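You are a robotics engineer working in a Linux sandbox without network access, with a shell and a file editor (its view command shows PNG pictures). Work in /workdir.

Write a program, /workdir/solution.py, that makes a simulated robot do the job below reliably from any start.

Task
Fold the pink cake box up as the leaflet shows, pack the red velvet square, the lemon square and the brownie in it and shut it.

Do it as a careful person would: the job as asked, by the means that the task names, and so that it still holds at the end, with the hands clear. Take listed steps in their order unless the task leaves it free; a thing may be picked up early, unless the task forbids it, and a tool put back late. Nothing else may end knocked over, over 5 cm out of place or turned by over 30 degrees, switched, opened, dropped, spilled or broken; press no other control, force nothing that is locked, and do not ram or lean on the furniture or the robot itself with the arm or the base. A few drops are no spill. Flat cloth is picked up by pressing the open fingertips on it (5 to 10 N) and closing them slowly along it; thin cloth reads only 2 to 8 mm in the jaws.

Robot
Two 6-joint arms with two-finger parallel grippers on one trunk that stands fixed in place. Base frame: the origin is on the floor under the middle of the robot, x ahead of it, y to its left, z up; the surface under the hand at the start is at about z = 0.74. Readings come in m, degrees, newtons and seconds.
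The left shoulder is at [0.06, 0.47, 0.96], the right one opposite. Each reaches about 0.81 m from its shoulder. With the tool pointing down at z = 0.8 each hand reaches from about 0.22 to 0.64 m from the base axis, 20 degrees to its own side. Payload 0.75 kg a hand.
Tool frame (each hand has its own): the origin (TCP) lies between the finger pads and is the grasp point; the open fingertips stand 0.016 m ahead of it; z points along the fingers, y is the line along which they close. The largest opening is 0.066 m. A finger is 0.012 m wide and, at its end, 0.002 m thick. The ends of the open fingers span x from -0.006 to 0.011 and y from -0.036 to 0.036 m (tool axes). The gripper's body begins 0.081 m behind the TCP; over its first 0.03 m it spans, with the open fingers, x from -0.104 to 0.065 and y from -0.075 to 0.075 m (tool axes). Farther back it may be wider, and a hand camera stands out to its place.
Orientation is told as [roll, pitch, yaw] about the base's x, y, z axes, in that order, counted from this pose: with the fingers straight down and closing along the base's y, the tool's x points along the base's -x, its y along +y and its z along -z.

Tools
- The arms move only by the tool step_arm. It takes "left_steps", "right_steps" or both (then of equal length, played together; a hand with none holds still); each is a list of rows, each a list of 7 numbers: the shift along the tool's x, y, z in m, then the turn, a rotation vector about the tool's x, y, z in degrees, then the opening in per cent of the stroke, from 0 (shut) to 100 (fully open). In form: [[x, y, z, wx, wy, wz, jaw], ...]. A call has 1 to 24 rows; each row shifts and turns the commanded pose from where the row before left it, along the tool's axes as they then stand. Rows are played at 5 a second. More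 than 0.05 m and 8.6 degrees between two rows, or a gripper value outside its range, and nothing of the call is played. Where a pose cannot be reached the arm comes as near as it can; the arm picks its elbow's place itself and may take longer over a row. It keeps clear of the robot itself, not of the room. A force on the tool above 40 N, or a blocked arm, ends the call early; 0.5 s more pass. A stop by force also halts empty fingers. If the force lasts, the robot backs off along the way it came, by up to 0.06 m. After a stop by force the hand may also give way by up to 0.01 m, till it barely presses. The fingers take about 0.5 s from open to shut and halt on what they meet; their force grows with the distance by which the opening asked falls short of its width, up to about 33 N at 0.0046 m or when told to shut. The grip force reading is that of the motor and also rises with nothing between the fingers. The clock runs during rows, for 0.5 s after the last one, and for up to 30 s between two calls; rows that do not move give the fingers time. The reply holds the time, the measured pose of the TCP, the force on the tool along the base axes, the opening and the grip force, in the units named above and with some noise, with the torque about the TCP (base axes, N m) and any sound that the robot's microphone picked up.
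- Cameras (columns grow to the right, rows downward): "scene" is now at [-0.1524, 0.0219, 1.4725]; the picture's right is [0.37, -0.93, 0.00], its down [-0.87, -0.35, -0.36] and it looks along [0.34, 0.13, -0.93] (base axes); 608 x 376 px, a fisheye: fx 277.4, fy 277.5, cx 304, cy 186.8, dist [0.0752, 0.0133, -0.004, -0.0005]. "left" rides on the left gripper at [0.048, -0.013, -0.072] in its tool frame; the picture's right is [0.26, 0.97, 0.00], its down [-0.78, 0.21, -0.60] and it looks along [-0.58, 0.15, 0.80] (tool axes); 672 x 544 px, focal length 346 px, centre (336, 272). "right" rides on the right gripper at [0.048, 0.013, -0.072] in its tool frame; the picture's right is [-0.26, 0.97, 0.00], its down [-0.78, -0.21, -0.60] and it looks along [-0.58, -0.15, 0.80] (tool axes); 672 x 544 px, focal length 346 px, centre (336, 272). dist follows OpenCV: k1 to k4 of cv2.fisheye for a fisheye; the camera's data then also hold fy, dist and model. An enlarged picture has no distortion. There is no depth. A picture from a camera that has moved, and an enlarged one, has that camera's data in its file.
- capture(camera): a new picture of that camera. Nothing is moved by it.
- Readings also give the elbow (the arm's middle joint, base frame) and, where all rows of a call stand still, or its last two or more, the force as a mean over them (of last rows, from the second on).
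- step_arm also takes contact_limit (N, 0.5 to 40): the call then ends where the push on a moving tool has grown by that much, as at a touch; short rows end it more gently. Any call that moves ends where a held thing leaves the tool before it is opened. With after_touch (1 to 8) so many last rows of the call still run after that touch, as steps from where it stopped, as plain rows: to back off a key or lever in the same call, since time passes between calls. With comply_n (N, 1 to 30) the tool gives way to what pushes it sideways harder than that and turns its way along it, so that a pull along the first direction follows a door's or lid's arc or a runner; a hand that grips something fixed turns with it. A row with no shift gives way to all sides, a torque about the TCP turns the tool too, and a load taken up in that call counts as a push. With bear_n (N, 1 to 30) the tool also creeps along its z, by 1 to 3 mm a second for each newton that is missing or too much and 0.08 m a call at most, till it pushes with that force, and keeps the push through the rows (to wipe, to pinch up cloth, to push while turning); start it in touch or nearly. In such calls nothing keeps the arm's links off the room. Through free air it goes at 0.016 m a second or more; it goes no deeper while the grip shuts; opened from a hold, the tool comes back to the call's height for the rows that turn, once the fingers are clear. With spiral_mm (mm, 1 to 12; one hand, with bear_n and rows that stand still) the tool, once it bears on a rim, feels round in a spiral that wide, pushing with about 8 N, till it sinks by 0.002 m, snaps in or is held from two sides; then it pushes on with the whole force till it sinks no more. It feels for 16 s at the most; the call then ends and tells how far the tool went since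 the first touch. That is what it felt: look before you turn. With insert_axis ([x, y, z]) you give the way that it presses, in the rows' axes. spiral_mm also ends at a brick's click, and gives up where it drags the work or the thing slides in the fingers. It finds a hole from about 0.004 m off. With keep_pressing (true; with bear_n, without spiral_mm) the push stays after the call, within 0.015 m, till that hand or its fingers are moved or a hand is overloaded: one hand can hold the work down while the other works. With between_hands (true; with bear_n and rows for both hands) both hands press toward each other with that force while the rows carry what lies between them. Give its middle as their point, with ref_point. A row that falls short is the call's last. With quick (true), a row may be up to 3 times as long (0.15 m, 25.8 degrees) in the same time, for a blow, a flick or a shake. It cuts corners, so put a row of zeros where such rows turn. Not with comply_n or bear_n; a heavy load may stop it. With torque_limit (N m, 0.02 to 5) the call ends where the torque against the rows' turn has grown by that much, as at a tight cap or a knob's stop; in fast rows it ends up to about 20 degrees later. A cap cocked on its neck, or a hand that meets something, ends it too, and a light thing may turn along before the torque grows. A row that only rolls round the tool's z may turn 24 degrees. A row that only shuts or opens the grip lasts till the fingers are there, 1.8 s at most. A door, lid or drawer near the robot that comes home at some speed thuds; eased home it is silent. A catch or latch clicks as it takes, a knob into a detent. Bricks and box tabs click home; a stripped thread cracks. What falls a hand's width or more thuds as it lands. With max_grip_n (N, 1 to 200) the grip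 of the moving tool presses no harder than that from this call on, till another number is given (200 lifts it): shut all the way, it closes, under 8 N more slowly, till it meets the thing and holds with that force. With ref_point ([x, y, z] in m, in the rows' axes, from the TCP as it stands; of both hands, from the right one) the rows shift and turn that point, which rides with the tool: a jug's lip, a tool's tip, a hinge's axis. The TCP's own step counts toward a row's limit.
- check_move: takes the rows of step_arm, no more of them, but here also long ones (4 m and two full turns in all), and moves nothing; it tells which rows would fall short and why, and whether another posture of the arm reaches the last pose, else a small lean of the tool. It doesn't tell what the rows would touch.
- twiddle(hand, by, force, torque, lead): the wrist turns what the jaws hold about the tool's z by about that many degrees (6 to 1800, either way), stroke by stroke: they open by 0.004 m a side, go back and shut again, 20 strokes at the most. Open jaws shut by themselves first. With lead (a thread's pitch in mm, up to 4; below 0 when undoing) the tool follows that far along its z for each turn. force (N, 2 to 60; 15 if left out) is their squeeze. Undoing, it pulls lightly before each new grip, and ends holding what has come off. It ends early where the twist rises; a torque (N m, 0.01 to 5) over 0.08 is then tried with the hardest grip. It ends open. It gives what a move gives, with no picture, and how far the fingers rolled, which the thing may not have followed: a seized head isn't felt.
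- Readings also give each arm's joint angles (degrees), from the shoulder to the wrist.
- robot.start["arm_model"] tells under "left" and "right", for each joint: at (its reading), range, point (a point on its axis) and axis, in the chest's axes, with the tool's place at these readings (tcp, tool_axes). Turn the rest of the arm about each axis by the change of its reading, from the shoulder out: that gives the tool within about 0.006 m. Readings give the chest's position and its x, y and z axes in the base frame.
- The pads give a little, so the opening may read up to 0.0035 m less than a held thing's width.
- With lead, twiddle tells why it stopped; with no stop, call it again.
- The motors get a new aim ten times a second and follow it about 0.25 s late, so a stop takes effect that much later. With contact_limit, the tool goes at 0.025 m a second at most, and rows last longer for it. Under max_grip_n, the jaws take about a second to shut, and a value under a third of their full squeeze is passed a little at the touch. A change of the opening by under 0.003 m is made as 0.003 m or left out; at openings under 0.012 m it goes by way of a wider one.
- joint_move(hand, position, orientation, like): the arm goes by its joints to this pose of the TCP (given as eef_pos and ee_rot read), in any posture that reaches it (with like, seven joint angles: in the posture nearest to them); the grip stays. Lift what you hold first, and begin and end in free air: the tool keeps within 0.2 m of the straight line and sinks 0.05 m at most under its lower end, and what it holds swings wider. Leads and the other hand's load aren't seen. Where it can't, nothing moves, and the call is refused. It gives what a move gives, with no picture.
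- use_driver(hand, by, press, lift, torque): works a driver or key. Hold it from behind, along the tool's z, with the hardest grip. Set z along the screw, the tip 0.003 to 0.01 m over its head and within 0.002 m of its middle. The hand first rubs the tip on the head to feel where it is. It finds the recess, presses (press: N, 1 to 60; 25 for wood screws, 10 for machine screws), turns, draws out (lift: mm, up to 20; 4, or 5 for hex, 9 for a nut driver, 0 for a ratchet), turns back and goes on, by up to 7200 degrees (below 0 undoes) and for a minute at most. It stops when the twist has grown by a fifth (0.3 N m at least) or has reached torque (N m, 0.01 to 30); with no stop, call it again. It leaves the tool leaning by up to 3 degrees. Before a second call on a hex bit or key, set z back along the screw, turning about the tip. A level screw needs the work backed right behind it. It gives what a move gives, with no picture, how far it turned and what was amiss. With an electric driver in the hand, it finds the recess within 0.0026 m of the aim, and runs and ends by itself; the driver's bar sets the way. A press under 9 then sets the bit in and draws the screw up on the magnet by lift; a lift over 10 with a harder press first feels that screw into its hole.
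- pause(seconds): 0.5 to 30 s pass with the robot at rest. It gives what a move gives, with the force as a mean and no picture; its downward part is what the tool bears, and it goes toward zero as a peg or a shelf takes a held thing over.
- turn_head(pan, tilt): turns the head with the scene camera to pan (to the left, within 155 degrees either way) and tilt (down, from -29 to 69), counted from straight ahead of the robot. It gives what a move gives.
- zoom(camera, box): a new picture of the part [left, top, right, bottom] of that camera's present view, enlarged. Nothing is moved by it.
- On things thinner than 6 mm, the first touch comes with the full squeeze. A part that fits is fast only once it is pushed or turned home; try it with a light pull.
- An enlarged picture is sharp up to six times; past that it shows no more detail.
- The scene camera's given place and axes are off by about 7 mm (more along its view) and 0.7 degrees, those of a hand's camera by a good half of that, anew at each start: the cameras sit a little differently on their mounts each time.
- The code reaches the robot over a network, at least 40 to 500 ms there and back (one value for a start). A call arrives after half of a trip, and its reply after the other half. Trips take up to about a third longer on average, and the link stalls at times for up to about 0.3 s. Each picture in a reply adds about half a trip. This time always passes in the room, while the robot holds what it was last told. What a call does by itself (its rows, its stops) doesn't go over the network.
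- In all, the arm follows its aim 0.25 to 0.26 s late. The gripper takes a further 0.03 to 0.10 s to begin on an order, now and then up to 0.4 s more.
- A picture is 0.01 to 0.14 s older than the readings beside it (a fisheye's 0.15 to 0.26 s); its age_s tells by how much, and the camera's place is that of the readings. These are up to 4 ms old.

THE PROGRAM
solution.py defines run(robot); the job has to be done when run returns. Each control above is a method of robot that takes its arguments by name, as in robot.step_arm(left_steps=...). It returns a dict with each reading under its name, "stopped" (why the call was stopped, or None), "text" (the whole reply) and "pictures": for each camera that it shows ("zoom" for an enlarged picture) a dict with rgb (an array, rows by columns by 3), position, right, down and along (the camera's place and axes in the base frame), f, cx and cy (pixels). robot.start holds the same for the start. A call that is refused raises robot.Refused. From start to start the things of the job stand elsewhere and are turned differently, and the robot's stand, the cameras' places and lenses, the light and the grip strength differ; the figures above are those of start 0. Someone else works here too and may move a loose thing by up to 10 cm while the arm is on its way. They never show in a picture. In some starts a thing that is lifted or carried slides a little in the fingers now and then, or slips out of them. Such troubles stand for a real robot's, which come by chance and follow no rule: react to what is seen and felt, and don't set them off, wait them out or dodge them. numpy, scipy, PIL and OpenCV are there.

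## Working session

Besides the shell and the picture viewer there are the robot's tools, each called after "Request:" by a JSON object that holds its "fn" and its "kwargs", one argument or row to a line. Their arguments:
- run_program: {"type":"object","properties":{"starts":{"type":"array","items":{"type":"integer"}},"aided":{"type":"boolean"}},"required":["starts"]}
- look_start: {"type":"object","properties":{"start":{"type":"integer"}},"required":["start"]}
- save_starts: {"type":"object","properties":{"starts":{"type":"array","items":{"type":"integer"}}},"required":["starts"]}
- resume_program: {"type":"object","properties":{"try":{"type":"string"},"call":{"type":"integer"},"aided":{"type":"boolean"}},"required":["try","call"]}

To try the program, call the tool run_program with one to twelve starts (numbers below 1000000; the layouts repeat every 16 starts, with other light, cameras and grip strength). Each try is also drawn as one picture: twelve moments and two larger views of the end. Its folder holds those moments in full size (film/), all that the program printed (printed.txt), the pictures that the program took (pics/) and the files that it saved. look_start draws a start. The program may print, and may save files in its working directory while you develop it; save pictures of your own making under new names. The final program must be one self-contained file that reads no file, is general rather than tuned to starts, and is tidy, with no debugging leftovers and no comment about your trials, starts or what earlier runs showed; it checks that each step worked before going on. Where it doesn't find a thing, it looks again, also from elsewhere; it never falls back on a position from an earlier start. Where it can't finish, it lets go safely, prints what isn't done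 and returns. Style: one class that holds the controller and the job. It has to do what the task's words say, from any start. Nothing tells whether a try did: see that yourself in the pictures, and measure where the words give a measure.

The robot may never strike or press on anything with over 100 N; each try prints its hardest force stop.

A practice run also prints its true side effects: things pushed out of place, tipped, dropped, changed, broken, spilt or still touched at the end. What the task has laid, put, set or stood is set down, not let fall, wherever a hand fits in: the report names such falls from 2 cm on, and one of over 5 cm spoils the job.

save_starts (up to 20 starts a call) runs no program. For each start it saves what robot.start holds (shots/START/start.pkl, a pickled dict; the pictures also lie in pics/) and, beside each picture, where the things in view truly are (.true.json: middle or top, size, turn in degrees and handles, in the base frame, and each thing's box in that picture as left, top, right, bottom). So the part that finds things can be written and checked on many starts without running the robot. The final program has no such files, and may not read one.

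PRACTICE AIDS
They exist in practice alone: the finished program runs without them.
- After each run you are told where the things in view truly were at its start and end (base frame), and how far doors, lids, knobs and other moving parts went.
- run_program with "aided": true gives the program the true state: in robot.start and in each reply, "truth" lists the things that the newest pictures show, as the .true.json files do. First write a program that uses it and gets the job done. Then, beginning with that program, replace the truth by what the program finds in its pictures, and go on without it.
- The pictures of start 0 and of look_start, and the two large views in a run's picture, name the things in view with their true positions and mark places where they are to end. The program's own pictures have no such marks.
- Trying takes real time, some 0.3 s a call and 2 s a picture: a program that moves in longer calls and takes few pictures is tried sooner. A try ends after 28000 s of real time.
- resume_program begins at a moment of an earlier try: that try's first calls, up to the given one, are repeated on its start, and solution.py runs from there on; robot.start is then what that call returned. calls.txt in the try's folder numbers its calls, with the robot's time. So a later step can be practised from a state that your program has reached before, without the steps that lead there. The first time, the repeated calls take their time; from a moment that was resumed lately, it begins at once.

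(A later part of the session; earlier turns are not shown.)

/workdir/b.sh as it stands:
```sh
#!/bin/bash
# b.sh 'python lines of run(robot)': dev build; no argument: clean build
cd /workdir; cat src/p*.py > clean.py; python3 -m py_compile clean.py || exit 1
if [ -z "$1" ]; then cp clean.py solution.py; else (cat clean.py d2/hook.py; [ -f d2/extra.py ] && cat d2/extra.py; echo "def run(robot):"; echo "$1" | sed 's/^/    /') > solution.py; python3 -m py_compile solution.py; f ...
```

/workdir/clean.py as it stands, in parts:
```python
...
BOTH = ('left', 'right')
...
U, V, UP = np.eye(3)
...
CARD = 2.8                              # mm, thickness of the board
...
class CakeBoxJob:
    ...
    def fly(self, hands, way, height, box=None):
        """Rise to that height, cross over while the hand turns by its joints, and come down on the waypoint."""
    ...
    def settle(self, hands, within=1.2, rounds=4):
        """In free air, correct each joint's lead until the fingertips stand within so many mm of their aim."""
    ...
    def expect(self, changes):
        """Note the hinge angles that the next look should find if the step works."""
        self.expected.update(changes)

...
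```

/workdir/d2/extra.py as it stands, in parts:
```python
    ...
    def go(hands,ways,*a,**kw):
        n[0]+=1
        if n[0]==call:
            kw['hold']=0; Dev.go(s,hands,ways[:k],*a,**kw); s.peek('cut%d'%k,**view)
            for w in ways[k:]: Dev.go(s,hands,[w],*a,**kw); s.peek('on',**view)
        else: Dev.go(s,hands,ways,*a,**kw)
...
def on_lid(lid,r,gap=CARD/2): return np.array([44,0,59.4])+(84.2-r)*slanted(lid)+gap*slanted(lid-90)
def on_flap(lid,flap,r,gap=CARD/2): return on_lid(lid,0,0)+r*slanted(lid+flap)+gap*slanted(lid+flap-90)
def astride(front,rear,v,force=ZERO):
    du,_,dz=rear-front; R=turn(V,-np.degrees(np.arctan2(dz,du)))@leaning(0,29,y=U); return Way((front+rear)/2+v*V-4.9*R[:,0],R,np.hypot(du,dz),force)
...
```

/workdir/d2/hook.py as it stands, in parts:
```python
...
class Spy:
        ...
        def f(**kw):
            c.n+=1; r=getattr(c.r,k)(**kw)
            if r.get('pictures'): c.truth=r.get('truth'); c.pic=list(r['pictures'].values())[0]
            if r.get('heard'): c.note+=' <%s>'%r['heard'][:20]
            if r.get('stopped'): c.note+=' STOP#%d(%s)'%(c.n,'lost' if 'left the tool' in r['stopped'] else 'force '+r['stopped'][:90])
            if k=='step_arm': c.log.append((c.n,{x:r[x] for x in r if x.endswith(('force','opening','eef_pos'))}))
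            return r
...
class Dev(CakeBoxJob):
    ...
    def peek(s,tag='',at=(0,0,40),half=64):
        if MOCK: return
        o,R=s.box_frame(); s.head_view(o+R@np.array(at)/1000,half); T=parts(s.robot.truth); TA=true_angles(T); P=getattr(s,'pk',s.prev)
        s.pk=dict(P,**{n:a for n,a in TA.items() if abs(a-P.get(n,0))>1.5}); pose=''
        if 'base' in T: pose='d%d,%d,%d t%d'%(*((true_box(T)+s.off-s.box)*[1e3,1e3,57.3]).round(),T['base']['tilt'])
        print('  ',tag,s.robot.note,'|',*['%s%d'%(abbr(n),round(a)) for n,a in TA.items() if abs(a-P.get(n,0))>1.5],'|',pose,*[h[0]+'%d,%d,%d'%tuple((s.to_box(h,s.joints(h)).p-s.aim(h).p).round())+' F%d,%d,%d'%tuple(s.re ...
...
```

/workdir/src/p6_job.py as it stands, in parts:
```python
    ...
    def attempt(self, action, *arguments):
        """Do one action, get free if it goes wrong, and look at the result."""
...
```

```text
truly, parts that move: pink cake box right outer wall turns from 90 (shut) to 0 (open) degrees: -0 at the start, -0.1 to 90.6 on the way, 89.6 at the end; pink cake box right front ear turns from 90 (shut) to 0 (open) degrees: -0 at the start, -0.5 to 128.5 on the way, 89.3 at the end; pink cake box right wall top turns from 90 (shut) to 0 (open) degrees: -0 at the start, -1.1 to 105.5 on the way, 82.5 at the end; pink cake box right back ear turns from 90 (shut) to 0 (open) degrees: 0 at the start, -25.4 to 134.6 on the way, 89.4 at the end; pink cake box front wall turns from 90 (shut) to 0 (open) degrees: -0 at the start, -0 to 122.1 on the way, 90.5 at the end; pink cake box right inner wall turns from 90 (shut) to 0 (open) degrees: 0 at the start, -0.2 to 112.6 on the way, 96.7 at the end; pink cake box back wall turns from 90 (shut) to 0 (open) degrees: -0 at the start, -0 to 97.9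 on the way, 90.3 at the end; pink cake box left wall top turns from 90 (shut) to 0 (open) degrees: -0 at the start, -1.6 to 105.6 on the way, 84 at the end
b pacaL pacaB slbl prfr sqfr slbl prwi slbl prwi roba slbl foeaL foeaR prsiR lisiR rosiR* prsiL lisiL rosiL* stfr fofl shbo fowi pacaL pacaB spca pacaR gacaL gacaL gacaB sqwiL shbo sqwiR stba shli shli shli [side view: lid 7 flap 57 (5.702818589031807)] stba shli shli shli [side view: lid 8 flap 55 (5.764398924886336)] stba sqwiL sqwiR shli [side view: lid 90 flap 87 (91.1)] prli [side view: lid 90 flap 87 (91.3)] end #690 sim 1575s real 1700s cpu 67s

start 40: the program ran to its end; ended at 1521 s after 622 calls; force stops 0; side effects: none; picture: runs/133_start40/film.png
truly, at the start (base frame, m): pink cake box middle [0.413, -0.035, 0.741], turned -80.0 degrees; red velvet square middle [0.308, 0.24, 0.755], turned 134.0 degrees; pink cake box inside top [0.417, -0.034, 0.743], turned -80.0 degrees; lemon square middle [0.501, 0.222, 0.754], turned 172.0 degrees; brownie middle [0.337, -0.419, 0.752], turned 106.0 degrees; pink cake box left inner wall middle [0.376, 0.163, 0.741], turned to -0.0 degrees (shut 90.0, open 0.0); pink cake box left wall top middle [0.382, 0.132, 0.741], turned to -0.0 degrees (shut 90.0, open 0.0); pink cake box left outer wall middle [0.388, 0.1, 0.741], turned to -0.0 degrees (shut 90.0, open 0.0); pink cake box left back ear middle [0.461, 0.1, 0.741], turned to 0.0 degrees (shut 90.0, open 0.0); pink cake box left front ear middle [0.32, 0.074, 0.741], turned to -0.0 degrees (shut 90.0, open 0.0); pink cake box right front ear middle [0.365, -0.169, 0.741], turned to -0.0 degrees (shut 90.0, open 0.0); pink cake box right outer wall middle [0.438, -0.17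, 0.741], turned to -0.0 degrees (shut 90.0, open 0.0); pink cake box right wall top middle [0.444, -0.202, 0.741], turned to -0.0 degrees (shut 90.0, open 0.0); pink cake box right inner wall middle [0.45, -0.233, 0.741], turned to 0.0 degrees (shut 90.0, open 0.0); pink cake box left lid wing middle [0.533, 0.107, 0.741], turned to 0.0 degrees (shut 90.0, open 0.0); pink cake box front wall middle [0.341, -0.048, 0.741], turned to -0.0 degrees (shut 90.0, open 0.0)
truly, at the end (base frame, m): pink cake box middle [0.38, -0.003, 0.741], turned -91.0 degrees; push pop lid middle [0.43, 0.373, 0.754], turned -90.0 degrees; swirl-topped sponge middle [0.437, 0.472, 0.766], turned -90.0 degrees; butter cube middle [0.315, -0.533, 0.757], turned -85.0 degrees; push pop lid middle [0.52, 0.373, 0.754], turned -90.0 degrees; butter plate middle [0.315, -0.56, 0.744], turned -90.0 degrees; flat-topped sponge middle [0.513, 0.472, 0.761], turned -90.0 degrees; flat-topped sponge middle [0.437, 0.548, 0.761], turned -90.0 degrees; creaming paddle middle [0.445, -0.56, 0.786], turned 0.0 degrees; butter cube middle [0.315, -0.587, 0.757], turned -94.0 degrees; sponge board middle [0.475, 0.51, 0.744], turned -90.0 degrees; pink cake box left wall top middle [0.382, 0.102, 0.8], turned to 83.1 degrees (shut 90.0, open 0.0); pink cake box right wall top middle [0.379, -0.109, 0.8], turned to 83.5 degrees (shut 90.0, open 0.0); pink cake box left outer wall middle [0.382, 0.105, 0.771], turned to 89.6 degrees (shut 90.0, open 0.0); pink cake box left front ear middle [0.356, 0.102, 0.769], turned to 89.3 degrees (shut 90.0, open 0.0); pink cake box left inner wall middle [0.382, 0.098, 0.772], turned to 96.1 degrees (shut 90.0, open 0.0)
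truly, parts that move: pink cake box left inner wall turns from 90 (shut) to 0 (open) degrees: -0 at the start, -0.2 to 111.7 on the way, 96.1 at the end; pink cake box left wall top turns from 90 (shut) to 0 (open) degrees: -0 at the start, -1.5 to 105.5 on the way, 83.1 at the end; pink cake box left outer wall turns from 90 (shut) to 0 (open) degrees: -0 at the start, -0.1 to 90.6 on the way, 89.6 at the end; pink cake box left back ear turns from 90 (shut) to 0 (open) degrees: 0 at the start, -21.8 to 135.5 on the way, 89.3 at the end; pink cake box left front ear turns from 90 (shut) to 0 (open) degrees: -0 at the start, -0.1 to 141.6 on the way, 89.3 at the end; pink cake box right front ear turns from 90 (shut) to 0 (open) degrees: -0 at the start, -0 to 130.1 on the way, 89.3 at the end; pink cake box right outer wall turns from 90 (shut) to 0 (open) degrees: -0 at the start, -0.1 to 90.6 on the way, 89.5 at the end; pink cake box right wall top turns from 90 (shut) to 0 (open) degrees: -0 at the start, -1.5 to 105.4 on the way, 83.5 at the end
b pacaL pacaR slbl prfr slbl sqfr slbl prwi slbl prwi slbl roba slbl foeaL foeaR prsiR lisiR rosiR* prsiL lisiL rosiL* stfr fofl shbo fowi pacaL pacaB spca pacaR gacaL gacaB sqwiL sqwiR stba shli shli shli [side view: lid 8 flap 46 (6.2)] stba sqwiR shli [side view: lid 89 flap 87 (90.7)] prli [side view: lid 89 flap 87 (91.4)] end #622 sim 1520s real 1590s cpu 57s

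start 41: the program ran to its end; ended at 1379 s after 619 calls; force stops 0; side effects: none; picture: runs/133_start41/film.png
truly, at the start (base frame, m): pink cake box middle [0.342, 0.0, 0.741], turned -70.0 degrees; red velvet square middle [0.431, 0.288, 0.755], turned -36.0 degrees; pink cake box inside top [0.346, 0.001, 0.743], turned -70.0 degrees; lemon square middle [0.355, 0.249, 0.754], turned 86.0 degrees; brownie middle [0.306, -0.29, 0.752], turned -101.0 degrees; pink cake box right front ear middle [0.318, -0.141, 0.741], turned to -0.0 degrees (shut 90.0, open 0.0); pink cake box right outer wall middle [0.39, -0.13, 0.741], turned to -0.0 degrees (shut 90.0, open 0.0); pink cake box right wall top middle [0.401, -0.16, 0.741], turned to -0.0 degrees (shut 90.0, open 0.0); pink cake box right inner wall middle [0.412, -0.189, 0.741], turned to -0.0 degrees (shut 90.0, open 0.0); pink cake box front wall middle [0.274, -0.026, 0.741], turned to -0.0 degrees (shut 90.0, open 0.0); pink cake box right back ear middle [0.452, -0.092, 0.741], turned to 0.0 degrees (shut 90.0, open 0.0); pink cake box back wall middle [0.411, 0.025, 0.741], turned to -0.0 degrees (shut 90.0, open 0.0); pink cake box left back ear middle [0.366, 0.14, 0.741], turned to 0.0 degrees (shut 90.0, open 0.0); pink cake box left inner wall middle [0.273, 0.188, 0.741], turned to -0.0 degrees (shut 90.0, open 0.0); pink cake box left wall top middle [0.284, 0.159, 0.741], turned to -0.0 degrees (shut 90.0, open 0.0); pink cake box left lid wing middle [0.437, 0.16, 0.741], turned to 0.0 degrees (shut 90.0, open 0.0)
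truly, at the end (base frame, m): pink cake box middle [0.366, -0.005, 0.741], turned -89.0 degrees; butter cube middle [0.315, -0.433, 0.757], turned -85.0 degrees; butter plate middle [0.315, -0.46, 0.744], turned -90.0 degrees; butter cube middle [0.315, -0.487, 0.757], turned -94.0 degrees; creaming paddle middle [0.445, -0.46, 0.786], turned 0.0 degrees; push pop lid middle [0.43, 0.473, 0.754], turned -90.0 degrees; push pop lid middle [0.52, 0.473, 0.754], turned -90.0 degrees; swirl-topped sponge middle [0.437, 0.572, 0.766], turned -90.0 degrees; pink cake box left wall top middle [0.364, 0.1, 0.8], turned to 86.4 degrees (shut 90.0, open 0.0); pink cake box right wall top middle [0.367, -0.11, 0.8], turned to 84.3 degrees (shut 90.0, open 0.0); pink cake box left outer wall middle [0.364, 0.104, 0.771], turned to 89.5 degrees (shut 90.0, open 0.0); pink cake box right outer wall middle [0.367, -0.114, 0.771], turned to 89.5 degrees (shut 90.0, open 0.0); pink cake box right front ear middle [0.342, -0.11, 0.769], turned to 89.3 degrees (shut 90.0, open 0.0); pink cake box left front ear middle [0.339, 0.1, 0.769], turned to 89.3 degrees (shut 90.0, open 0.0); pink cake box left inner wall middle [0.364, 0.096, 0.772], turned to 92.8 degrees (shut 90.0, open 0.0); pink cake box right inner wall middle [0.367, -0.106, 0.772], turned to 94.9 degrees (shut 90.0, open 0.0)
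truly, parts that move: pink cake box right front ear turns from 90 (shut) to 0 (open) degrees: -0 at the start, -0.3 to 129.4 on the way, 89.3 at the end; pink cake box right outer wall turns from 90 (shut) to 0 (open) degrees: -0 at the start, -0.1 to 90.6 on the way, 89.5 at the end; pink cake box right wall top turns from 90 (shut) to 0 (open) degrees: -0 at the start, -1.5 to 102.5 on the way, 84.3 at the end; pink cake box right inner wall turns from 90 (shut) to 0 (open) degrees: -0 at the start, -0 to 117.2 on the way, 94.9 at the end; pink cake box front wall turns from 90 (shut) to 0 (open) degrees: -0 at the start, -0 to 122.2 on the way, 89.1 at the end; pink cake box right back ear turns from 90 (shut) to 0 (open) degrees: 0 at the start, -25 to 137.2 on the way, 89.3 at the end; pink cake box back wall turns from 90 (shut) to 0 (open) degrees: -0 at the start, -0 to 94.1 on the way, 67.6 at the end; pink cake box left back ear turns from 90 (shut) to 0 (open) degrees: 0 at the start, -25 to 132.8 on the way, 89.3 at the end
b pacaL pacaB pacaR slbl prfr sqfr slbl prwi slbl prwi roba slbl foeaL foeaR prsiR prsiR slbl lisiR rosiR* prsiL lisiL rosiL* shbo stfr fofl fowi shbo pacaL pacaB spca pacaR gacaL gacaB sqwiL sqwiR stba shli [side view: lid 89 flap 88 (91.1)] prli [side view: lid 89 flap 90 (91.4)] end #619 sim 1379s real 1407s cpu 46s

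start 42: the program ran to its end; ended at 1438 s after 660 calls; force stops 0; side effects: none; picture: runs/133_start42/film.png
truly, at the start (base frame, m): pink cake box middle [0.303, 0.033, 0.741], turned -88.0 degrees; red velvet square middle [0.379, 0.292, 0.755], turned -137.0 degrees; pink cake box inside top [0.307, 0.033, 0.743], turned -88.0 degrees; lemon square middle [0.563, 0.298, 0.754], turned 59.0 degrees; brownie middle [0.319, -0.297, 0.752], turned 73.0 degrees; pink cake box right outer wall middle [0.308, -0.104, 0.741], turned to -0.0 degrees (shut 90.0, open 0.0); pink cake box right front ear middle [0.236, -0.093, 0.741], turned to -0.0 degrees (shut 90.0, open 0.0); push pop lid middle [0.52, 0.473, 0.754], turned -90.0 degrees; push pop lid middle [0.43, 0.473, 0.754], turned -90.0 degrees; pink cake box front wall middle [0.231, 0.031, 0.741], turned to -0.0 degrees (shut 90.0, open 0.0); pink cake box right wall top middle [0.309, -0.137, 0.741], turned to -0.0 degrees (shut 90.0, open 0.0); pink cake box right back ear middle [0.379, -0.088, 0.741], turned to 0.0 degrees (shut 90.0, open 0.0); pink cake box left lid wing middle [0.443, 0.156, 0.741], turned to 0.0 degrees (shut 90.0, open 0.0); pink cake box back wall middle [0.376, 0.036, 0.741], turned to -0.0 degrees (shut 90.0, open 0.0); pink cake box right inner wall middle [0.31, -0.168, 0.741], turned to 0.0 degrees (shut 90.0, open 0.0); pink cake box left back ear middle [0.371, 0.159, 0.741], turned to 0.0 degrees (shut 90.0, open 0.0)
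truly, at the end (base frame, m): pink cake box middle [0.362, -0.002, 0.741], turned -90.0 degrees; butter cube middle [0.315, -0.433, 0.757], turned -85.0 degrees; butter plate middle [0.315, -0.46, 0.744], turned -90.0 degrees; butter cube middle [0.315, -0.487, 0.757], turned -94.0 degrees; creaming paddle middle [0.445, -0.46, 0.786], turned 0.0 degrees; push pop lid middle [0.43, 0.473, 0.754], turned -90.0 degrees; swirl-topped sponge middle [0.437, 0.572, 0.766], turned -90.0 degrees; pink cake box right wall top middle [0.362, -0.107, 0.8], turned to 82.9 degrees (shut 90.0, open 0.0); pink cake box left wall top middle [0.362, 0.103, 0.8], turned to 82.7 degrees (shut 90.0, open 0.0); pink cake box right outer wall middle [0.362, -0.11, 0.771], turned to 89.6 degrees (shut 90.0, open 0.0); pink cake box right front ear middle [0.337, -0.107, 0.769], turned to 89.3 degrees (shut 90.0, open 0.0); pink cake box left outer wall middle [0.362, 0.107, 0.771], turned to 89.6 degrees (shut 90.0, open 0.0); pink cake box left front ear middle [0.337, 0.103, 0.769], turned to 89.3 degrees (shut 90.0, open 0.0); pink cake box right inner wall middle [0.362, -0.103, 0.772], turned to 96.3 degrees (shut 90.0, open 0.0); pink cake box left inner wall middle [0.362, 0.1, 0.772], turned to 96.5 degrees (shut 90.0, open 0.0); pink cake box right lid wing middle [0.364, -0.096, 0.777], turned to 98.4 degrees (shut 90.0, open 0.0)
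truly, parts that move: pink cake box right outer wall turns from 90 (shut) to 0 (open) degrees: -0 at the start, -0.1 to 90.6 on the way, 89.6 at the end; pink cake box right front ear turns from 90 (shut) to 0 (open) degrees: -0 at the start, -0.2 to 125.7 on the way, 89.3 at the end; pink cake box front wall turns from 90 (shut) to 0 (open) degrees: -0 at the start, -0 to 122.7 on the way, 90.5 at the end; pink cake box right wall top turns from 90 (shut) to 0 (open) degrees: -0 at the start, -1.5 to 105.5 on the way, 82.9 at the end; pink cake box right back ear turns from 90 (shut) to 0 (open) degrees: 0 at the start, -24.3 to 134.2 on the way, 89.3 at the end; pink cake box left lid wing turns from 90 (shut) to 0 (open) degrees: 0 at the start, 0 to 172 on the way, 98.4 at the end; pink cake box back wall turns from 90 (shut) to 0 (open) degrees: -0 at the start, -0 to 97.4 on the way, 90.4 at the end; pink cake box right inner wall turns from 90 (shut) to 0 (open) degrees: 0 at the start, 0 to 118.3 on the way, 96.3 at the end
b pacaB pacaR slbl prfr sqfr slbl prwi slbl prwi roba slbl foeaL foeaR prsiR prsiR slbl lisiR rosiR* prsiL lisiL rosiL* shbo stfr fofl shbo fowi shbo pacaL pacaB spca pacaR gacaL gacaB sqwiL sqwiR stba shli shli shli [side view: lid 6 flap 56 (2.857976689641788)] stba sqwiL sqwiR shli [side view: lid 88 flap 90 (91.3)] prli [side view: lid 88 flap 90 (91.4)] end #660 sim 1437s real 1533s cpu 59s

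start 43: the program ran to its end; ended at 266 s after 164 calls; force stops 1, the hardest at 40 N; side effects: none; picture: runs/133_start43/film.png
truly, at the start (base frame, m): pink cake box middle [0.319, -0.016, 0.741], turned -82.0 degrees; red velvet square middle [0.329, 0.267, 0.755], turned -53.0 degrees; pink cake box inside top [0.323, -0.016, 0.743], turned -82.0 degrees; lemon square middle [0.465, 0.267, 0.754], turned 84.0 degrees; brownie middle [0.424, -0.316, 0.752], turned -95.0 degrees; pink cake box right outer wall middle [0.338, -0.152, 0.741], turned to -0.0 degrees (shut 90.0, open 0.0); pink cake box right back ear middle [0.407, -0.129, 0.741], turned to 0.0 degrees (shut 90.0, open 0.0); pink cake box right wall top middle [0.343, -0.184, 0.741], turned to -0.0 degrees (shut 90.0, open 0.0); pink cake box right front ear middle [0.266, -0.149, 0.741], turned to -0.0 degrees (shut 90.0, open 0.0); pink cake box right inner wall middle [0.347, -0.216, 0.741], turned to 0.0 degrees (shut 90.0, open 0.0); pink cake box back wall middle [0.392, -0.006, 0.741], turned to -0.0 degrees (shut 90.0, open 0.0); pink cake box front wall middle [0.247, -0.026, 0.741], turned to -0.0 degrees (shut 90.0, open 0.0); pink cake box left wall top middle [0.296, 0.152, 0.741], turned to -0.0 degrees (shut 90.0, open 0.0); pink cake box left outer wall middle [0.3, 0.12, 0.741], turned to -0.0 degrees (shut 90.0, open 0.0); pink cake box left inner wall middle [0.291, 0.183, 0.741], turned to -0.0 degrees (shut 90.0, open 0.0); pink cake box right lid wing middle [0.478, -0.113, 0.741], turned to 0.0 degrees (shut 90.0, open 0.0)
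truly, at the end (base frame, m): pink cake box middle [0.422, 0.301, 0.768], turned -49.0 degrees; red velvet square middle [0.606, 0.267, 0.755], turned -84.0 degrees; pink cake box inside top [0.425, 0.304, 0.77], turned -49.0 degrees; brownie middle [0.421, -0.336, 0.752], turned -96.0 degrees; pink cake box left front ear middle [0.295, 0.355, 0.788], turned to -1.4 degrees (shut 90.0, open 0.0); pink cake box left outer wall middle [0.332, 0.406, 0.768], turned to -1.3 degrees (shut 90.0, open 0.0); pink cake box left wall top middle [0.311, 0.43, 0.768], turned to -0.4 degrees (shut 90.0, open 0.0); pink cake box left back ear middle [0.395, 0.442, 0.772], turned to 0.2 degrees (shut 90.0, open 0.0); push pop lid middle [0.38, 0.423, 0.754], turned -90.0 degrees; pink cake box left inner wall middle [0.291, 0.454, 0.767], turned to -0.2 degrees (shut 90.0, open 0.0); pink cake box front wall middle [0.375, 0.261, 0.789], turned to 53.9 degrees (shut 90.0, open 0.0); butter cube middle [0.265, -0.483, 0.757], turned -85.0 degrees; pink cake box back wall middle [0.478, 0.349, 0.771], turned to -0.6 degrees (shut 90.0, open 0.0); creaming paddle middle [0.395, -0.51, 0.786], turned 0.0 degrees; pink cake box left lid wing middle [0.454, 0.484, 0.775], turned to 1.5 degrees (shut 90.0, open 0.0); swirl-topped sponge middle [0.387, 0.522, 0.766], turned -90.0 degrees
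truly, parts that move: pink cake box right outer wall turns from 90 (shut) to 0 (open) degrees: -0 at the start, -0 to 0.6 on the way, 0.3 at the end; pink cake box right back ear turns from 90 (shut) to 0 (open) degrees: 0 at the start, 0 to 0.6 on the way, 0.6 at the end; pink cake box right wall top turns from 90 (shut) to 0 (open) degrees: -0 at the start, -0 to -0 on the way, -0 at the end; pink cake box right front ear turns from 90 (shut) to 0 (open) degrees: -0 at the start, -0 to -0 on the way, 0 at the end; pink cake box right inner wall turns from 90 (shut) to 0 (open) degrees: 0 at the start, 0 to 0 on the way, -0 at the end; pink cake box back wall turns from 90 (shut) to 0 (open) degrees: -0 at the start, -0.6 to -0 on the way, -0.6 at the end; pink cake box front wall turns from 90 (shut) to 0 (open) degrees: -0 at the start, -0 to 112.5 on the way, 53.9 at the end; pink cake box left wall top turns from 90 (shut) to 0 (open) degrees: -0 at the start, -0.4 to 0.1 on the way, -0.4 at the end
b pacaL pacaB pacaR slbl prfr [squeeze_front: the arm was stopped: stopped in row 20 (right hand): th] sqfr! sqfr sqfr NOT DONE: the box does not look as it should 
 end #164 sim 260s real 279s cpu 16s
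```

```bash
cd /workdir
for n in 32 33 35 37 39 34 41; do echo == $n; grep -A9 -m1 "stand_back" runs/133_start$n/log.txt | cut -c1-130; done; grep -c . runs/133_start33/calls.txt
```

```text
== 32
#620 stand_back | B95? | 1,-6,1 ERR[ 2.1 -0.1  0.2] 
#629 shut_lid | lid74? fl14? Lw97(88) Rw100(88) | 0,-4,0 ERR[50.8 -0.3  0.1] m43
#630 shut_lid | lid74? fl11? | 0,-4,0 ERR[51.  -0.3  0.2] m43
#631 shut_lid | lid1? fl73? | -48,-5,0 ERR[ 2.4 -1.2  0.3] 
     side view: lid 12 flap 32 (12.7)
#647 stand_back | B89? lid12? fl29? Lw97 | -5,1,-1 ERR[2.7 0.  0.2] 
#656 shut_lid | lid88? fl95? Rw93? | -15,-1,-1 
     side view: lid 89 flap 90 (91.3)
#666 press_lid |  | -15,-1,-1 
     side view: lid 90 flap 90 (91.3)
== 33
#604 stand_back | B95? | 5,9,-1 ERR[2.2 0.  0.1] 
#613 shut_lid | F96? lid86? fl25? Lw96(79) Rw95(78) | 16,11,-2 ERR[58.8  1.7  0.4] m44
#614 shut_lid | F82? lid92? fl53? | 15,11,-2 ERR[57.3  1.9  0.6] m50
#615 shut_lid | F91? B101? lid-8? fl81? | -40,9,-2 ERR[ 2.5 -0.2  0.4] m16
     side view: lid 10 flap 44 (7.4716329285786856)
#630 stand_back | B88? lid10? fl55? Lw95 Rw90 | 7,0,0 ERR[ 2.7 -0.5  0.2] 
#645 square_wing r | Rw99? | 5,5,-1 ERR[2.4 0.1 0.3] 
#660 shut_lid STOP#649(lost) STOP#653(lost) | lid75? fl95? Lw99? | 1,5,1 
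     side view: lid 90 flap 85 (91.0)
#670 press_lid | lid79? fl85? | 1,5,1 
== 35
#630 stand_back | B94? | 3,5,-1 
#639 shut_lid | B86? lid83? fl95? Lw96(74) | 11,6,-2 ERR[55.   1.2  0.4] m54
#640 shut_lid | lid84? fl97? | 12,6,-2 ERR[56.   1.4  0.4] m48
#641 shut_lid | B95? lid-2? fl76? | -43,5,-2 m18
     side view: lid 6 flap 61 (4.8)
#656 stand_back | B89? lid6? fl61? | 2,-1,-1 m12
#672 square_wing l | Lw100? | 3,-4,-2 
#688 square_wing r | Rw99? | 6,1,-1 
#702 shut_lid STOP#692(lost) STOP#695(lost) | lid78? fl95? | -4,2,-1 
     side view: lid 90 flap 84 (91.3)
== 37
#554 stand_back | B93? | 2,-4,1 
#563 shut_lid | B87? lid93? fl95? Lw95(76) Rw96(81) | 19,-10,-0 ERR[57.5  0.5  0.2] m46
#564 shut_lid | lid96? fl48? | 20,-10,-0 ERR[58.7  0.4  0. ] m51
#565 shut_lid | B96? lid-3? fl76? | -38,-9,-0 m16
     side view: lid 6 flap 57 (5.1419854891534555)
#580 stand_back | B90? lid6? fl58? Lw91 Rw92 | 3,-2,-0 
#596 square_wing l | Lw101 | 4,-6,0 
#611 shut_lid STOP#600(lost) STOP#604(lost) | lid78? fl82? Rw99? | -2,-4,1 
     side view: lid 90 flap 86 (90.4)
#621 press_lid | lid74? Lw105? | -3,-4,1 
== 39
#579 stand_back | B94? | 3,5,1 
#588 shut_lid | B88? lid86? fl39? Lw96(78) Rw99(76) | 18,0,2 ERR[57.6  0.  -0.4] m49
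#589 shut_lid | F84? lid89? fl49? | 19,0,2 ERR[58.1 -0.1 -0.3] m57
#590 shut_lid | F91? B100? lid-10? fl81? | -38,0,2 m19
     side view: lid 7 flap 57 (5.702818589031807)
#605 stand_back | B91? lid7? fl57? Lw93 Rw92 | 10,1,-1 
#614 shut_lid | F97? B84? lid76? fl54? Lw99(78) Rw97(75) | 21,-2,2 ERR[53.2 -0.4  0.1] m55
#615 shut_lid | F91? lid107? fl22? | 24,-3,2 ERR[55.9 -0.6  0.2] m76
#616 shut_lid | B96? lid-3? fl78? | -31,-2,2 m12
     side view: lid 8 flap 55 (5.764398924886336)
== 34
#578 stand_back | B94? | 2,-1,-3 ERR[ 2.4  0.3 -0.5] 
#587 shut_lid | lid85? fl95? | -11,0,-2 
     side view: lid 89 flap 89 (90.4)
#597 press_lid | fl89? | -11,0,-2 
     side view: lid 85 flap 111 (91.5)
end #600 sim 1308s real 1384s cpu 48s
== 41
#597 stand_back | B95? | 12,-4,1 
#606 shut_lid | lid92? fl84? | -3,-3,1 
     side view: lid 89 flap 88 (91.1)
#616 press_lid |  | -3,-3,1 
     side view: lid 89 flap 90 (91.4)
end #619 sim 1379s real 1407s cpu 46s
673
```

```bash
cd /workdir && ./b.sh "s=begin(robot,['118_start17/643','133_start33/604','133_start39/579']); s.limit=1; s.watch('shut_lid',1,at=(0,0,80),half=56); s.look=lambda:0; play(s,'shut')" && echo ok
```

```text
ok
```

Request:
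{"fn": "resume_program", "kwargs": {
  "try": "133_start39",
  "call": 579,
  "aided": true
}}

```text
start 39: the program ran to its end; ended at 1308 s after 12 calls; force stops 0; side effects: none; picture: runs/134_start39/film.png
truly, at the start (base frame, m): pink cake box middle [0.347, -0.011, 0.741], turned -82.0 degrees; red velvet square middle [0.338, 0.334, 0.755], turned 145.0 degrees; pink cake box inside top [0.351, -0.011, 0.743], turned -82.0 degrees; lemon square middle [0.418, 0.264, 0.754], turned 124.0 degrees; brownie middle [0.433, -0.307, 0.752], turned -84.0 degrees; pink cake box right outer wall middle [0.367, -0.147, 0.741], turned to -0.0 degrees (shut 90.0, open 0.0); pink cake box right front ear middle [0.294, -0.144, 0.741], turned to -0.0 degrees (shut 90.0, open 0.0); pink cake box right wall top middle [0.371, -0.179, 0.741], turned to -0.0 degrees (shut 90.0, open 0.0); pink cake box right back ear middle [0.436, -0.124, 0.741], turned to 0.0 degrees (shut 90.0, open 0.0); pink cake box front wall middle [0.275, -0.021, 0.741], turned to -0.0 degrees (shut 90.0, open 0.0); pink cake box right inner wall middle [0.376, -0.211, 0.741], turned to 0.0 degrees (shut 90.0, open 0.0); pink cake box back wall middle [0.42, -0.001, 0.741], turned to -0.0 degrees (shut 90.0, open 0.0); pink cake box left wall top middle [0.324, 0.157, 0.741], turned to -0.0 degrees (shut 90.0, open 0.0); pink cake box left outer wall middle [0.328, 0.125, 0.741], turned to -0.0 degrees (shut 90.0, open 0.0); pink cake box left inner wall middle [0.319, 0.188, 0.741], turned to -0.0 degrees (shut 90.0, open 0.0); pink cake box right lid wing middle [0.506, -0.108, 0.741], turned to 0.0 degrees (shut 90.0, open 0.0)
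truly, at the end (base frame, m): pink cake box middle [0.333, 0.009, 0.741], turned -87.0 degrees; red velvet square middle [0.337, 0.009, 0.758], turned 93.0 degrees; pink cake box inside top [0.337, 0.01, 0.743], turned -87.0 degrees; lemon square middle [0.343, 0.055, 0.757], turned 92.0 degrees; brownie middle [0.339, -0.037, 0.755], turned -86.0 degrees; butter cube middle [0.315, -0.433, 0.757], turned -85.0 degrees; butter plate middle [0.315, -0.46, 0.744], turned -90.0 degrees; butter cube middle [0.315, -0.487, 0.757], turned -94.0 degrees; creaming paddle middle [0.445, -0.46, 0.786], turned 0.0 degrees; push pop lid middle [0.43, 0.473, 0.754], turned -90.0 degrees; push pop lid middle [0.52, 0.473, 0.754], turned -90.0 degrees; swirl-topped sponge middle [0.437, 0.572, 0.766], turned -90.0 degrees; pink cake box left lid wing middle [0.346, 0.11, 0.838], turned to 82.9 degrees (shut 90.0, open 0.0); pink cake box left wall top middle [0.327, 0.114, 0.8], turned to 84.0 degrees (shut 90.0, open 0.0); pink cake box right lid wing middle [0.357, -0.089, 0.838], turned to 81.5 degrees (shut 90.0, open 0.0); pink cake box left outer wall middle [0.327, 0.118, 0.771], turned to 89.5 degrees (shut 90.0, open 0.0)
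truly, parts that move: pink cake box right outer wall turns from 90 (shut) to 0 (open) degrees: -0 at the start, -0.1 to 90.6 on the way, 89.5 at the end; pink cake box right front ear turns from 90 (shut) to 0 (open) degrees: -0 at the start, -0.5 to 128.5 on the way, 89.3 at the end; pink cake box right wall top turns from 90 (shut) to 0 (open) degrees: -0 at the start, -1.1 to 105.5 on the way, 83.4 at the end; pink cake box right back ear turns from 90 (shut) to 0 (open) degrees: 0 at the start, -25.4 to 134.6 on the way, 89.3 at the end; pink cake box front wall turns from 90 (shut) to 0 (open) degrees: -0 at the start, -0 to 122.1 on the way, 90.5 at the end; pink cake box right inner wall turns from 90 (shut) to 0 (open) degrees: 0 at the start, -0.2 to 112.6 on the way, 95.8 at the end; pink cake box back wall turns from 90 (shut) to 0 (open) degrees: -0 at the start, -0 to 97.9 on the way, 67.8 at the end; pink cake box left wall top turns from 90 (shut) to 0 (open) degrees: -0 at the start, -1.6 to 105.6 on the way, 84 at the end
   L1361.0  | Lw94 fl127 lid17 Ri97 B91 | d-5,0,1 t0 l0,5,-7 F13,-8,-2 o47 r1,5,-7 F15,11,0 o46
   L1364.0  | Lw82 Rw82 lid24 | d-25,-2,0 t0 l1,1,2 F10,-7,2 o45 r2,3,1 F12,11,2 o46
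   L1366.0  | lid10 | d-47,-3,2 t0 l-3,10,-16 F3,0,5 o64 r0,7,-9 F5,1,14 o64
   L1367.0  | B95 F86 lid6 | d-42,0,1 t4 l2,5,-6 F0,8,-10 o64 r1,3,-4 F-1,-7,-10 o64
NOT DONE: dev limit 
end #591 sim 1308s real 50s cpu 1s
```

```bash
cd /workdir && echo 36; tail -12 runs/133_start36/log.txt | cut -c1-140; echo 43; cat runs/133_start43/log.txt | tail -12 | cut -c1-220; echo 32; head -12 runs/133_start32/log.txt | cut -c1-140; echo 35; grep -B2 -A2 STOP runs/133_start35/log.txt | head -8 | cut -c1-220
```

```text
36
#451 shift_box | B87? lid0? Rw-8(4) | -1,0,0 ERR[ 2.8 -0.5 -1.1] m12
fold_wings: a path is out of reach
#462 fold_wings | Rw-12(-2) | -19,-5,1 m12
#475 shift_box |  | 3,-1,-0 ERR[ 2.2 -0.4 -0.5] m11
fold_wings: a path is out of reach
#485 fold_wings | Lw26 | -12,-5,2 ERR[ 2.3 -0.1 -0.3] m11
#498 shift_box |  | 0,1,-1 ERR[ 2.6 -0.8 -0.9] m11
fold_wings: a path is out of reach
#508 fold_wings | Lw22 | -15,-3,2 ERR[ 2.2 -0.4 -0.3] m11
#521 shift_box |  | 1,0,-0 ERR[ 2.4 -0.9 -0.2] m10
NOT DONE: the tuck flap and the wings are not folded 
end #521 sim 1061s real 1130s cpu 41s
43
#96 park_cake b |  | -49,-17,8 
     bro 56,-331,-14 (56,-331,-14)
#119 park_cake r |  | -49,-17,8 
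     red 324,239,-3 (322,239,-4)
#127 slide_blank |  | -2,-3,2 
#149 prise_front | F23? | 9,-3,2 
squeeze_front: the arm was stopped: stopped in row 20 (right hand): the force on the tool passed its limit at 40 N (the readings are from after the stop); the commanded pose is now the measured one
#162 squeeze_front STOP#156(force stopped in row 20 (right hand): the force on the tool passed its limit at 40 N (the readin) | F62(54) fl-25? Rbe-9? Rw-10? Ro-14? | 75,76,4 ERR[  21.2 -224.5  -37. ] TILT2 m819
#163 squeeze_front | F61(54) fl1? Ro-3? Rt-10? Ri-7? | 106,256,37 ERR[ 52.4 -44.2  -3.6] TILT2 m172
#164 squeeze_front | F57 fl-13? Lw13? Rbe1? | 102,247,30 ERR[ 48.5 -53.6 -10.8] TILT2 m224
NOT DONE: the box does not look as it should 
end #164 sim 260s real 279s cpu 16s
32
#52  |  | 27,-12,11 off[0.3 1.9 0.2] 
park_cake: a path is out of reach
#65 park_cake l |  | 27,-12,11 
     lem 115,257,-36 (?)
#88 park_cake b |  | 27,-12,11 
     bro -125,-306,-17 (-123,-306,-17)
#108 park_cake r |  | 27,-12,11 
     red 201,278,-5 (200,274,-5)
park_cake: a path is out of reach
#120 park_cake l |  | 27,-12,11 
     lem 115,257,-36 (?)
#150 park_cake l |  | 27,-12,11 
35
#98 slide_blank |  | -4,-5,4 
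prise_front: the arm was stopped: stopped in row 3 (right hand): the force on the tool passed its limit at 40 N (the readings are from after the stop); the commanded pose is now the measured one
#122 prise_front STOP#116(force stopped in row 3 (right hand): the force on the tool passed its limit at 40 N (the reading) | F16? | 5,-5,5 
#133 slide_blank |  | 2,-2,3 
#144 squeeze_front | F59? | 15,0,3 
--
#672 square_wing l | Lw100? | 3,-4,-2 
#688 square_wing r | Rw99? | 6,1,-1 
```

```bash
cd /workdir && cat >> d2/extra.py <<'E'
SA=dict(rf=26,P1=[(0,None,16,0,10),(6,76,30,1,7),(11,90,38,2,5),(16,103,38,3,3),(22,112,36,4,1.4),(28,112,35,5,1.4)],P2=[(36,112,35,6),(46,112,35,6),(54,112,35,6),(60,112,35,6),(65,112,35,6)])
def shut4(s,S,du=0,dz=0,stop=False,pk=True):
    flap,start=s.angle['flap'],s.angle['back']+s.angle['lid']-90
    s.expect({'lid':85,'flap':95}); see=lambda t:pk and s.peek(t,at=(0,0,80),half=56)
    def off(w): return w._replace(p=w.p+[du,0,dz])
    def steer(lid,fl,r_lid,force,gap=CARD/2,gap_flap=CARD/2):
        lid+=start*max(0,30-lid)/30
        return off(astride(on_flap(lid,fl or flap,S['rf'],gap_flap),on_lid(lid,r_lid,gap),68,-force*UP))
    def push(lid,r,force,gap=CARD/2): return off(astride(on_lid(lid,r,gap)-64*U,on_lid(lid,r,gap),68,-force*UP))
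    s.fly(BOTH,steer(0,flap,4,0,16,14),190); s.settle(BOTH,rounds=2)
    s.go(BOTH,[steer(*x) for x in S['P1']],step=5,hold=2,max_grip_n=200); see('%d,%d curled'%(du,dz))
    if stop:
        s.go(BOTH,[steer(*x) for x in S['P2'][:3]],step=5,hold=2); see('low')
        s.go(BOTH,[steer(40,105,35,2),steer(30,85,30,0,6,4),steer(25,60,10,0,20,25)],step=6); s.expect({'lid':30,'flap':62}); return
    s.go(BOTH,[steer(*x) for x in S['P2']],step=5,hold=2); see('low')
    r=S['P2'][-1][2]; s.go(BOTH,[push(69,r,6),push(80,r,7),push(90,r,9)],step=4,hold=2); see('down')
    s.go(BOTH,[push(90,r,0),push(90,r,0,15),push(90,r,0,60)],step=6)
def named(f,n): f.__name__=n; return f
def trials4(s,S,offs):
    for k,(du,dz) in enumerate(offs):
        if k: s.attempt(s.reopen_lid)
        s.attempt(named(lambda:shut4(s,S,du,dz,k<len(offs)-1),'shut4'))
E
./b.sh "s=begin(robot,['118_start17/643','133_start33/604','133_start39/579']); trials4(s,SA,[(0,0),(0,0),(5,0),(0,6),(0,0)])" && echo ok
```

```text
ok
```

Request:
{"fn": "resume_program", "kwargs": {
  "try": "133_start39",
  "call": 579,
  "aided": true
}}

```text
start 39: the program ran to its end; ended at 1698 s after 161 calls; force stops 0; side effects: none; picture: runs/135_start39/film.png
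truly, at the start (base frame, m): pink cake box middle [0.347, -0.011, 0.741], turned -82.0 degrees; red velvet square middle [0.338, 0.334, 0.755], turned 145.0 degrees; pink cake box inside top [0.351, -0.011, 0.743], turned -82.0 degrees; lemon square middle [0.418, 0.264, 0.754], turned 124.0 degrees; brownie middle [0.433, -0.307, 0.752], turned -84.0 degrees; pink cake box right outer wall middle [0.367, -0.147, 0.741], turned to -0.0 degrees (shut 90.0, open 0.0); pink cake box right front ear middle [0.294, -0.144, 0.741], turned to -0.0 degrees (shut 90.0, open 0.0); pink cake box right wall top middle [0.371, -0.179, 0.741], turned to -0.0 degrees (shut 90.0, open 0.0); pink cake box right back ear middle [0.436, -0.124, 0.741], turned to 0.0 degrees (shut 90.0, open 0.0); pink cake box front wall middle [0.275, -0.021, 0.741], turned to -0.0 degrees (shut 90.0, open 0.0); pink cake box right inner wall middle [0.376, -0.211, 0.741], turned to 0.0 degrees (shut 90.0, open 0.0); pink cake box back wall middle [0.42, -0.001, 0.741], turned to -0.0 degrees (shut 90.0, open 0.0); pink cake box left wall top middle [0.324, 0.157, 0.741], turned to -0.0 degrees (shut 90.0, open 0.0); pink cake box left outer wall middle [0.328, 0.125, 0.741], turned to -0.0 degrees (shut 90.0, open 0.0); pink cake box left inner wall middle [0.319, 0.188, 0.741], turned to -0.0 degrees (shut 90.0, open 0.0); pink cake box right lid wing middle [0.506, -0.108, 0.741], turned to 0.0 degrees (shut 90.0, open 0.0)
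truly, at the end (base frame, m): pink cake box middle [0.362, -0.018, 0.741], turned -83.0 degrees; butter cube middle [0.315, -0.433, 0.757], turned -85.0 degrees; butter plate middle [0.315, -0.46, 0.744], turned -90.0 degrees; butter cube middle [0.315, -0.487, 0.757], turned -94.0 degrees; creaming paddle middle [0.445, -0.46, 0.786], turned 0.0 degrees; push pop lid middle [0.43, 0.473, 0.754], turned -90.0 degrees; swirl-topped sponge middle [0.437, 0.572, 0.766], turned -90.0 degrees; pink cake box right wall top middle [0.374, -0.122, 0.8], turned to 82.5 degrees (shut 90.0, open 0.0); pink cake box right front ear middle [0.349, -0.125, 0.769], turned to 89.3 degrees (shut 90.0, open 0.0); pink cake box right outer wall middle [0.375, -0.125, 0.771], turned to 89.6 degrees (shut 90.0, open 0.0); pink cake box right inner wall middle [0.374, -0.118, 0.772], turned to 96.7 degrees (shut 90.0, open 0.0); pink cake box right lid wing middle [0.375, -0.112, 0.777], turned to 94.2 degrees (shut 90.0, open 0.0); pink cake box left wall top middle [0.35, 0.087, 0.8], turned to 84.2 degrees (shut 90.0, open 0.0); pink cake box left outer wall middle [0.349, 0.09, 0.771], turned to 89.5 degrees (shut 90.0, open 0.0); creaming tub lid middle [0.595, -0.465, 0.757], turned -90.0 degrees; pink cake box left inner wall middle [0.35, 0.083, 0.772], turned to 95.1 degrees (shut 90.0, open 0.0)
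truly, parts that move: pink cake box right outer wall turns from 90 (shut) to 0 (open) degrees: -0 at the start, -0 to 89.6 on the way, 89.6 at the end; pink cake box right front ear turns from 90 (shut) to 0 (open) degrees: -0 at the start, -0 to 89.3 on the way, 89.3 at the end; pink cake box right wall top turns from 90 (shut) to 0 (open) degrees: -0 at the start, -0 to 82.5 on the way, 82.5 at the end; pink cake box right back ear turns from 90 (shut) to 0 (open) degrees: 0 at the start, 0 to 0 on the way, 0 at the end; pink cake box front wall turns from 90 (shut) to 0 (open) degrees: -0 at the start, -0 to 90.5 on the way, 90.4 at the end; pink cake box right inner wall turns from 90 (shut) to 0 (open) degrees: 0 at the start, 0 to 96.8 on the way, 96.7 at the end; pink cake box back wall turns from 90 (shut) to 0 (open) degrees: -0 at the start, -0 to 91.3 on the way, 91.3 at the end; pink cake box left wall top turns from 90 (shut) to 0 (open) degrees: -0 at the start, -0 to 84.2 on the way, 84.2 at the end
   0,0 curled  | Lw94 fl130 lid23 Ri97 | d-5,0,1 t0 l1,7,-8 F14,-11,-1 o37 r2,5,-7 F15,14,0 o36
   low  | fl128 | d-7,-1,1 t0 l0,5,-7 F11,-5,-1 o37 r0,6,-6 F11,9,0 o36
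#589 shut4 | lid23? fl1? | 2,1,1 
     side view: lid 28 flap 73 (25.9)
#611 reopen_lid | B99? lid-12? fl67? | 8,-2,3 
     side view: lid 3 flap 60 (2.0)
   0,0 curled  | fl132 | d-6,-1,1 t0 l1,5,-10 F15,-10,-2 o37 r1,7,-9 F15,13,0 o36
   low  | lid50 | d-7,-1,1 t0 l1,4,-6 F10,-6,0 o37 r2,7,-5 F10,5,0 o37
#624 shut4 | B93? lid19? fl81? | 4,-4,3 
     side view: lid 23 flap 76 (21.1)
#648 reopen_lid | B98? lid-12? fl68? | 7,-6,4 
     side view: lid 2 flap 62 (1.2)
   5,0 curled  | fl137 lid22 | d-3,-1,1 t0 l0,7,-12 F15,-10,-2 o36 r1,6,-12 F16,13,0 o36
   low  | lid50 | d-5,-2,1 t0 l1,6,-7 F12,-8,-1 o36 r3,7,-8 F11,8,1 o36
#661 shut4 | B93? lid17? fl85? | 7,-11,5 
     side view: lid 21 flap 81 (19.9)
#685 reopen_lid | B98? lid-12? fl71? | 9,-12,5 
     side view: lid 2 flap 65 (1.1)
   0,6 curled  | fl131 lid20 | d-5,-1,1 t0 l1,6,-13 F14,-11,-2 o36 r3,8,-13 F16,10,0 o36
   low  | lid48 | d-7,-2,0 t0 l0,5,-8 F11,-8,-1 o36 r1,9,-9 F12,6,0 o37
#698 shut4 | B92? lid19? fl86? | 3,-16,6 
     side view: lid 22 flap 79 (20.0)
#722 reopen_lid | B97? lid-11? fl70? | 5,-18,6 
     side view: lid 1 flap 65 (0.6)
   0,0 curled  | fl134 lid26 | d-6,-2,0 t0 l0,5,-11 F14,-11,-2 o36 r0,8,-12 F15,12,0 o37
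   low  | fl131 | d-10,-2,-1 t0 l-2,4,-6 F3,-1,9 o36 r-3,7,-7 F8,5,0 o38
   down  | lid92 F89 | d-14,-3,0 t0 l-1,5,-3 F0,4,20 o63 r-1,7,-3 F2,-1,18 o63
#737 shut4 | lid82? fl95? | -8,-20,6 
     side view: lid 90 flap 87 (91.2)
```

```bash
cd /workdir
./b.sh "s=begin(robot,['118_start17/643','133_start33/604','133_start39/579']); trials4(s,SA,[(0,0),(5,0),(-5,0),(0,7),(0,0)])" && echo ok
```

```text
ok
```

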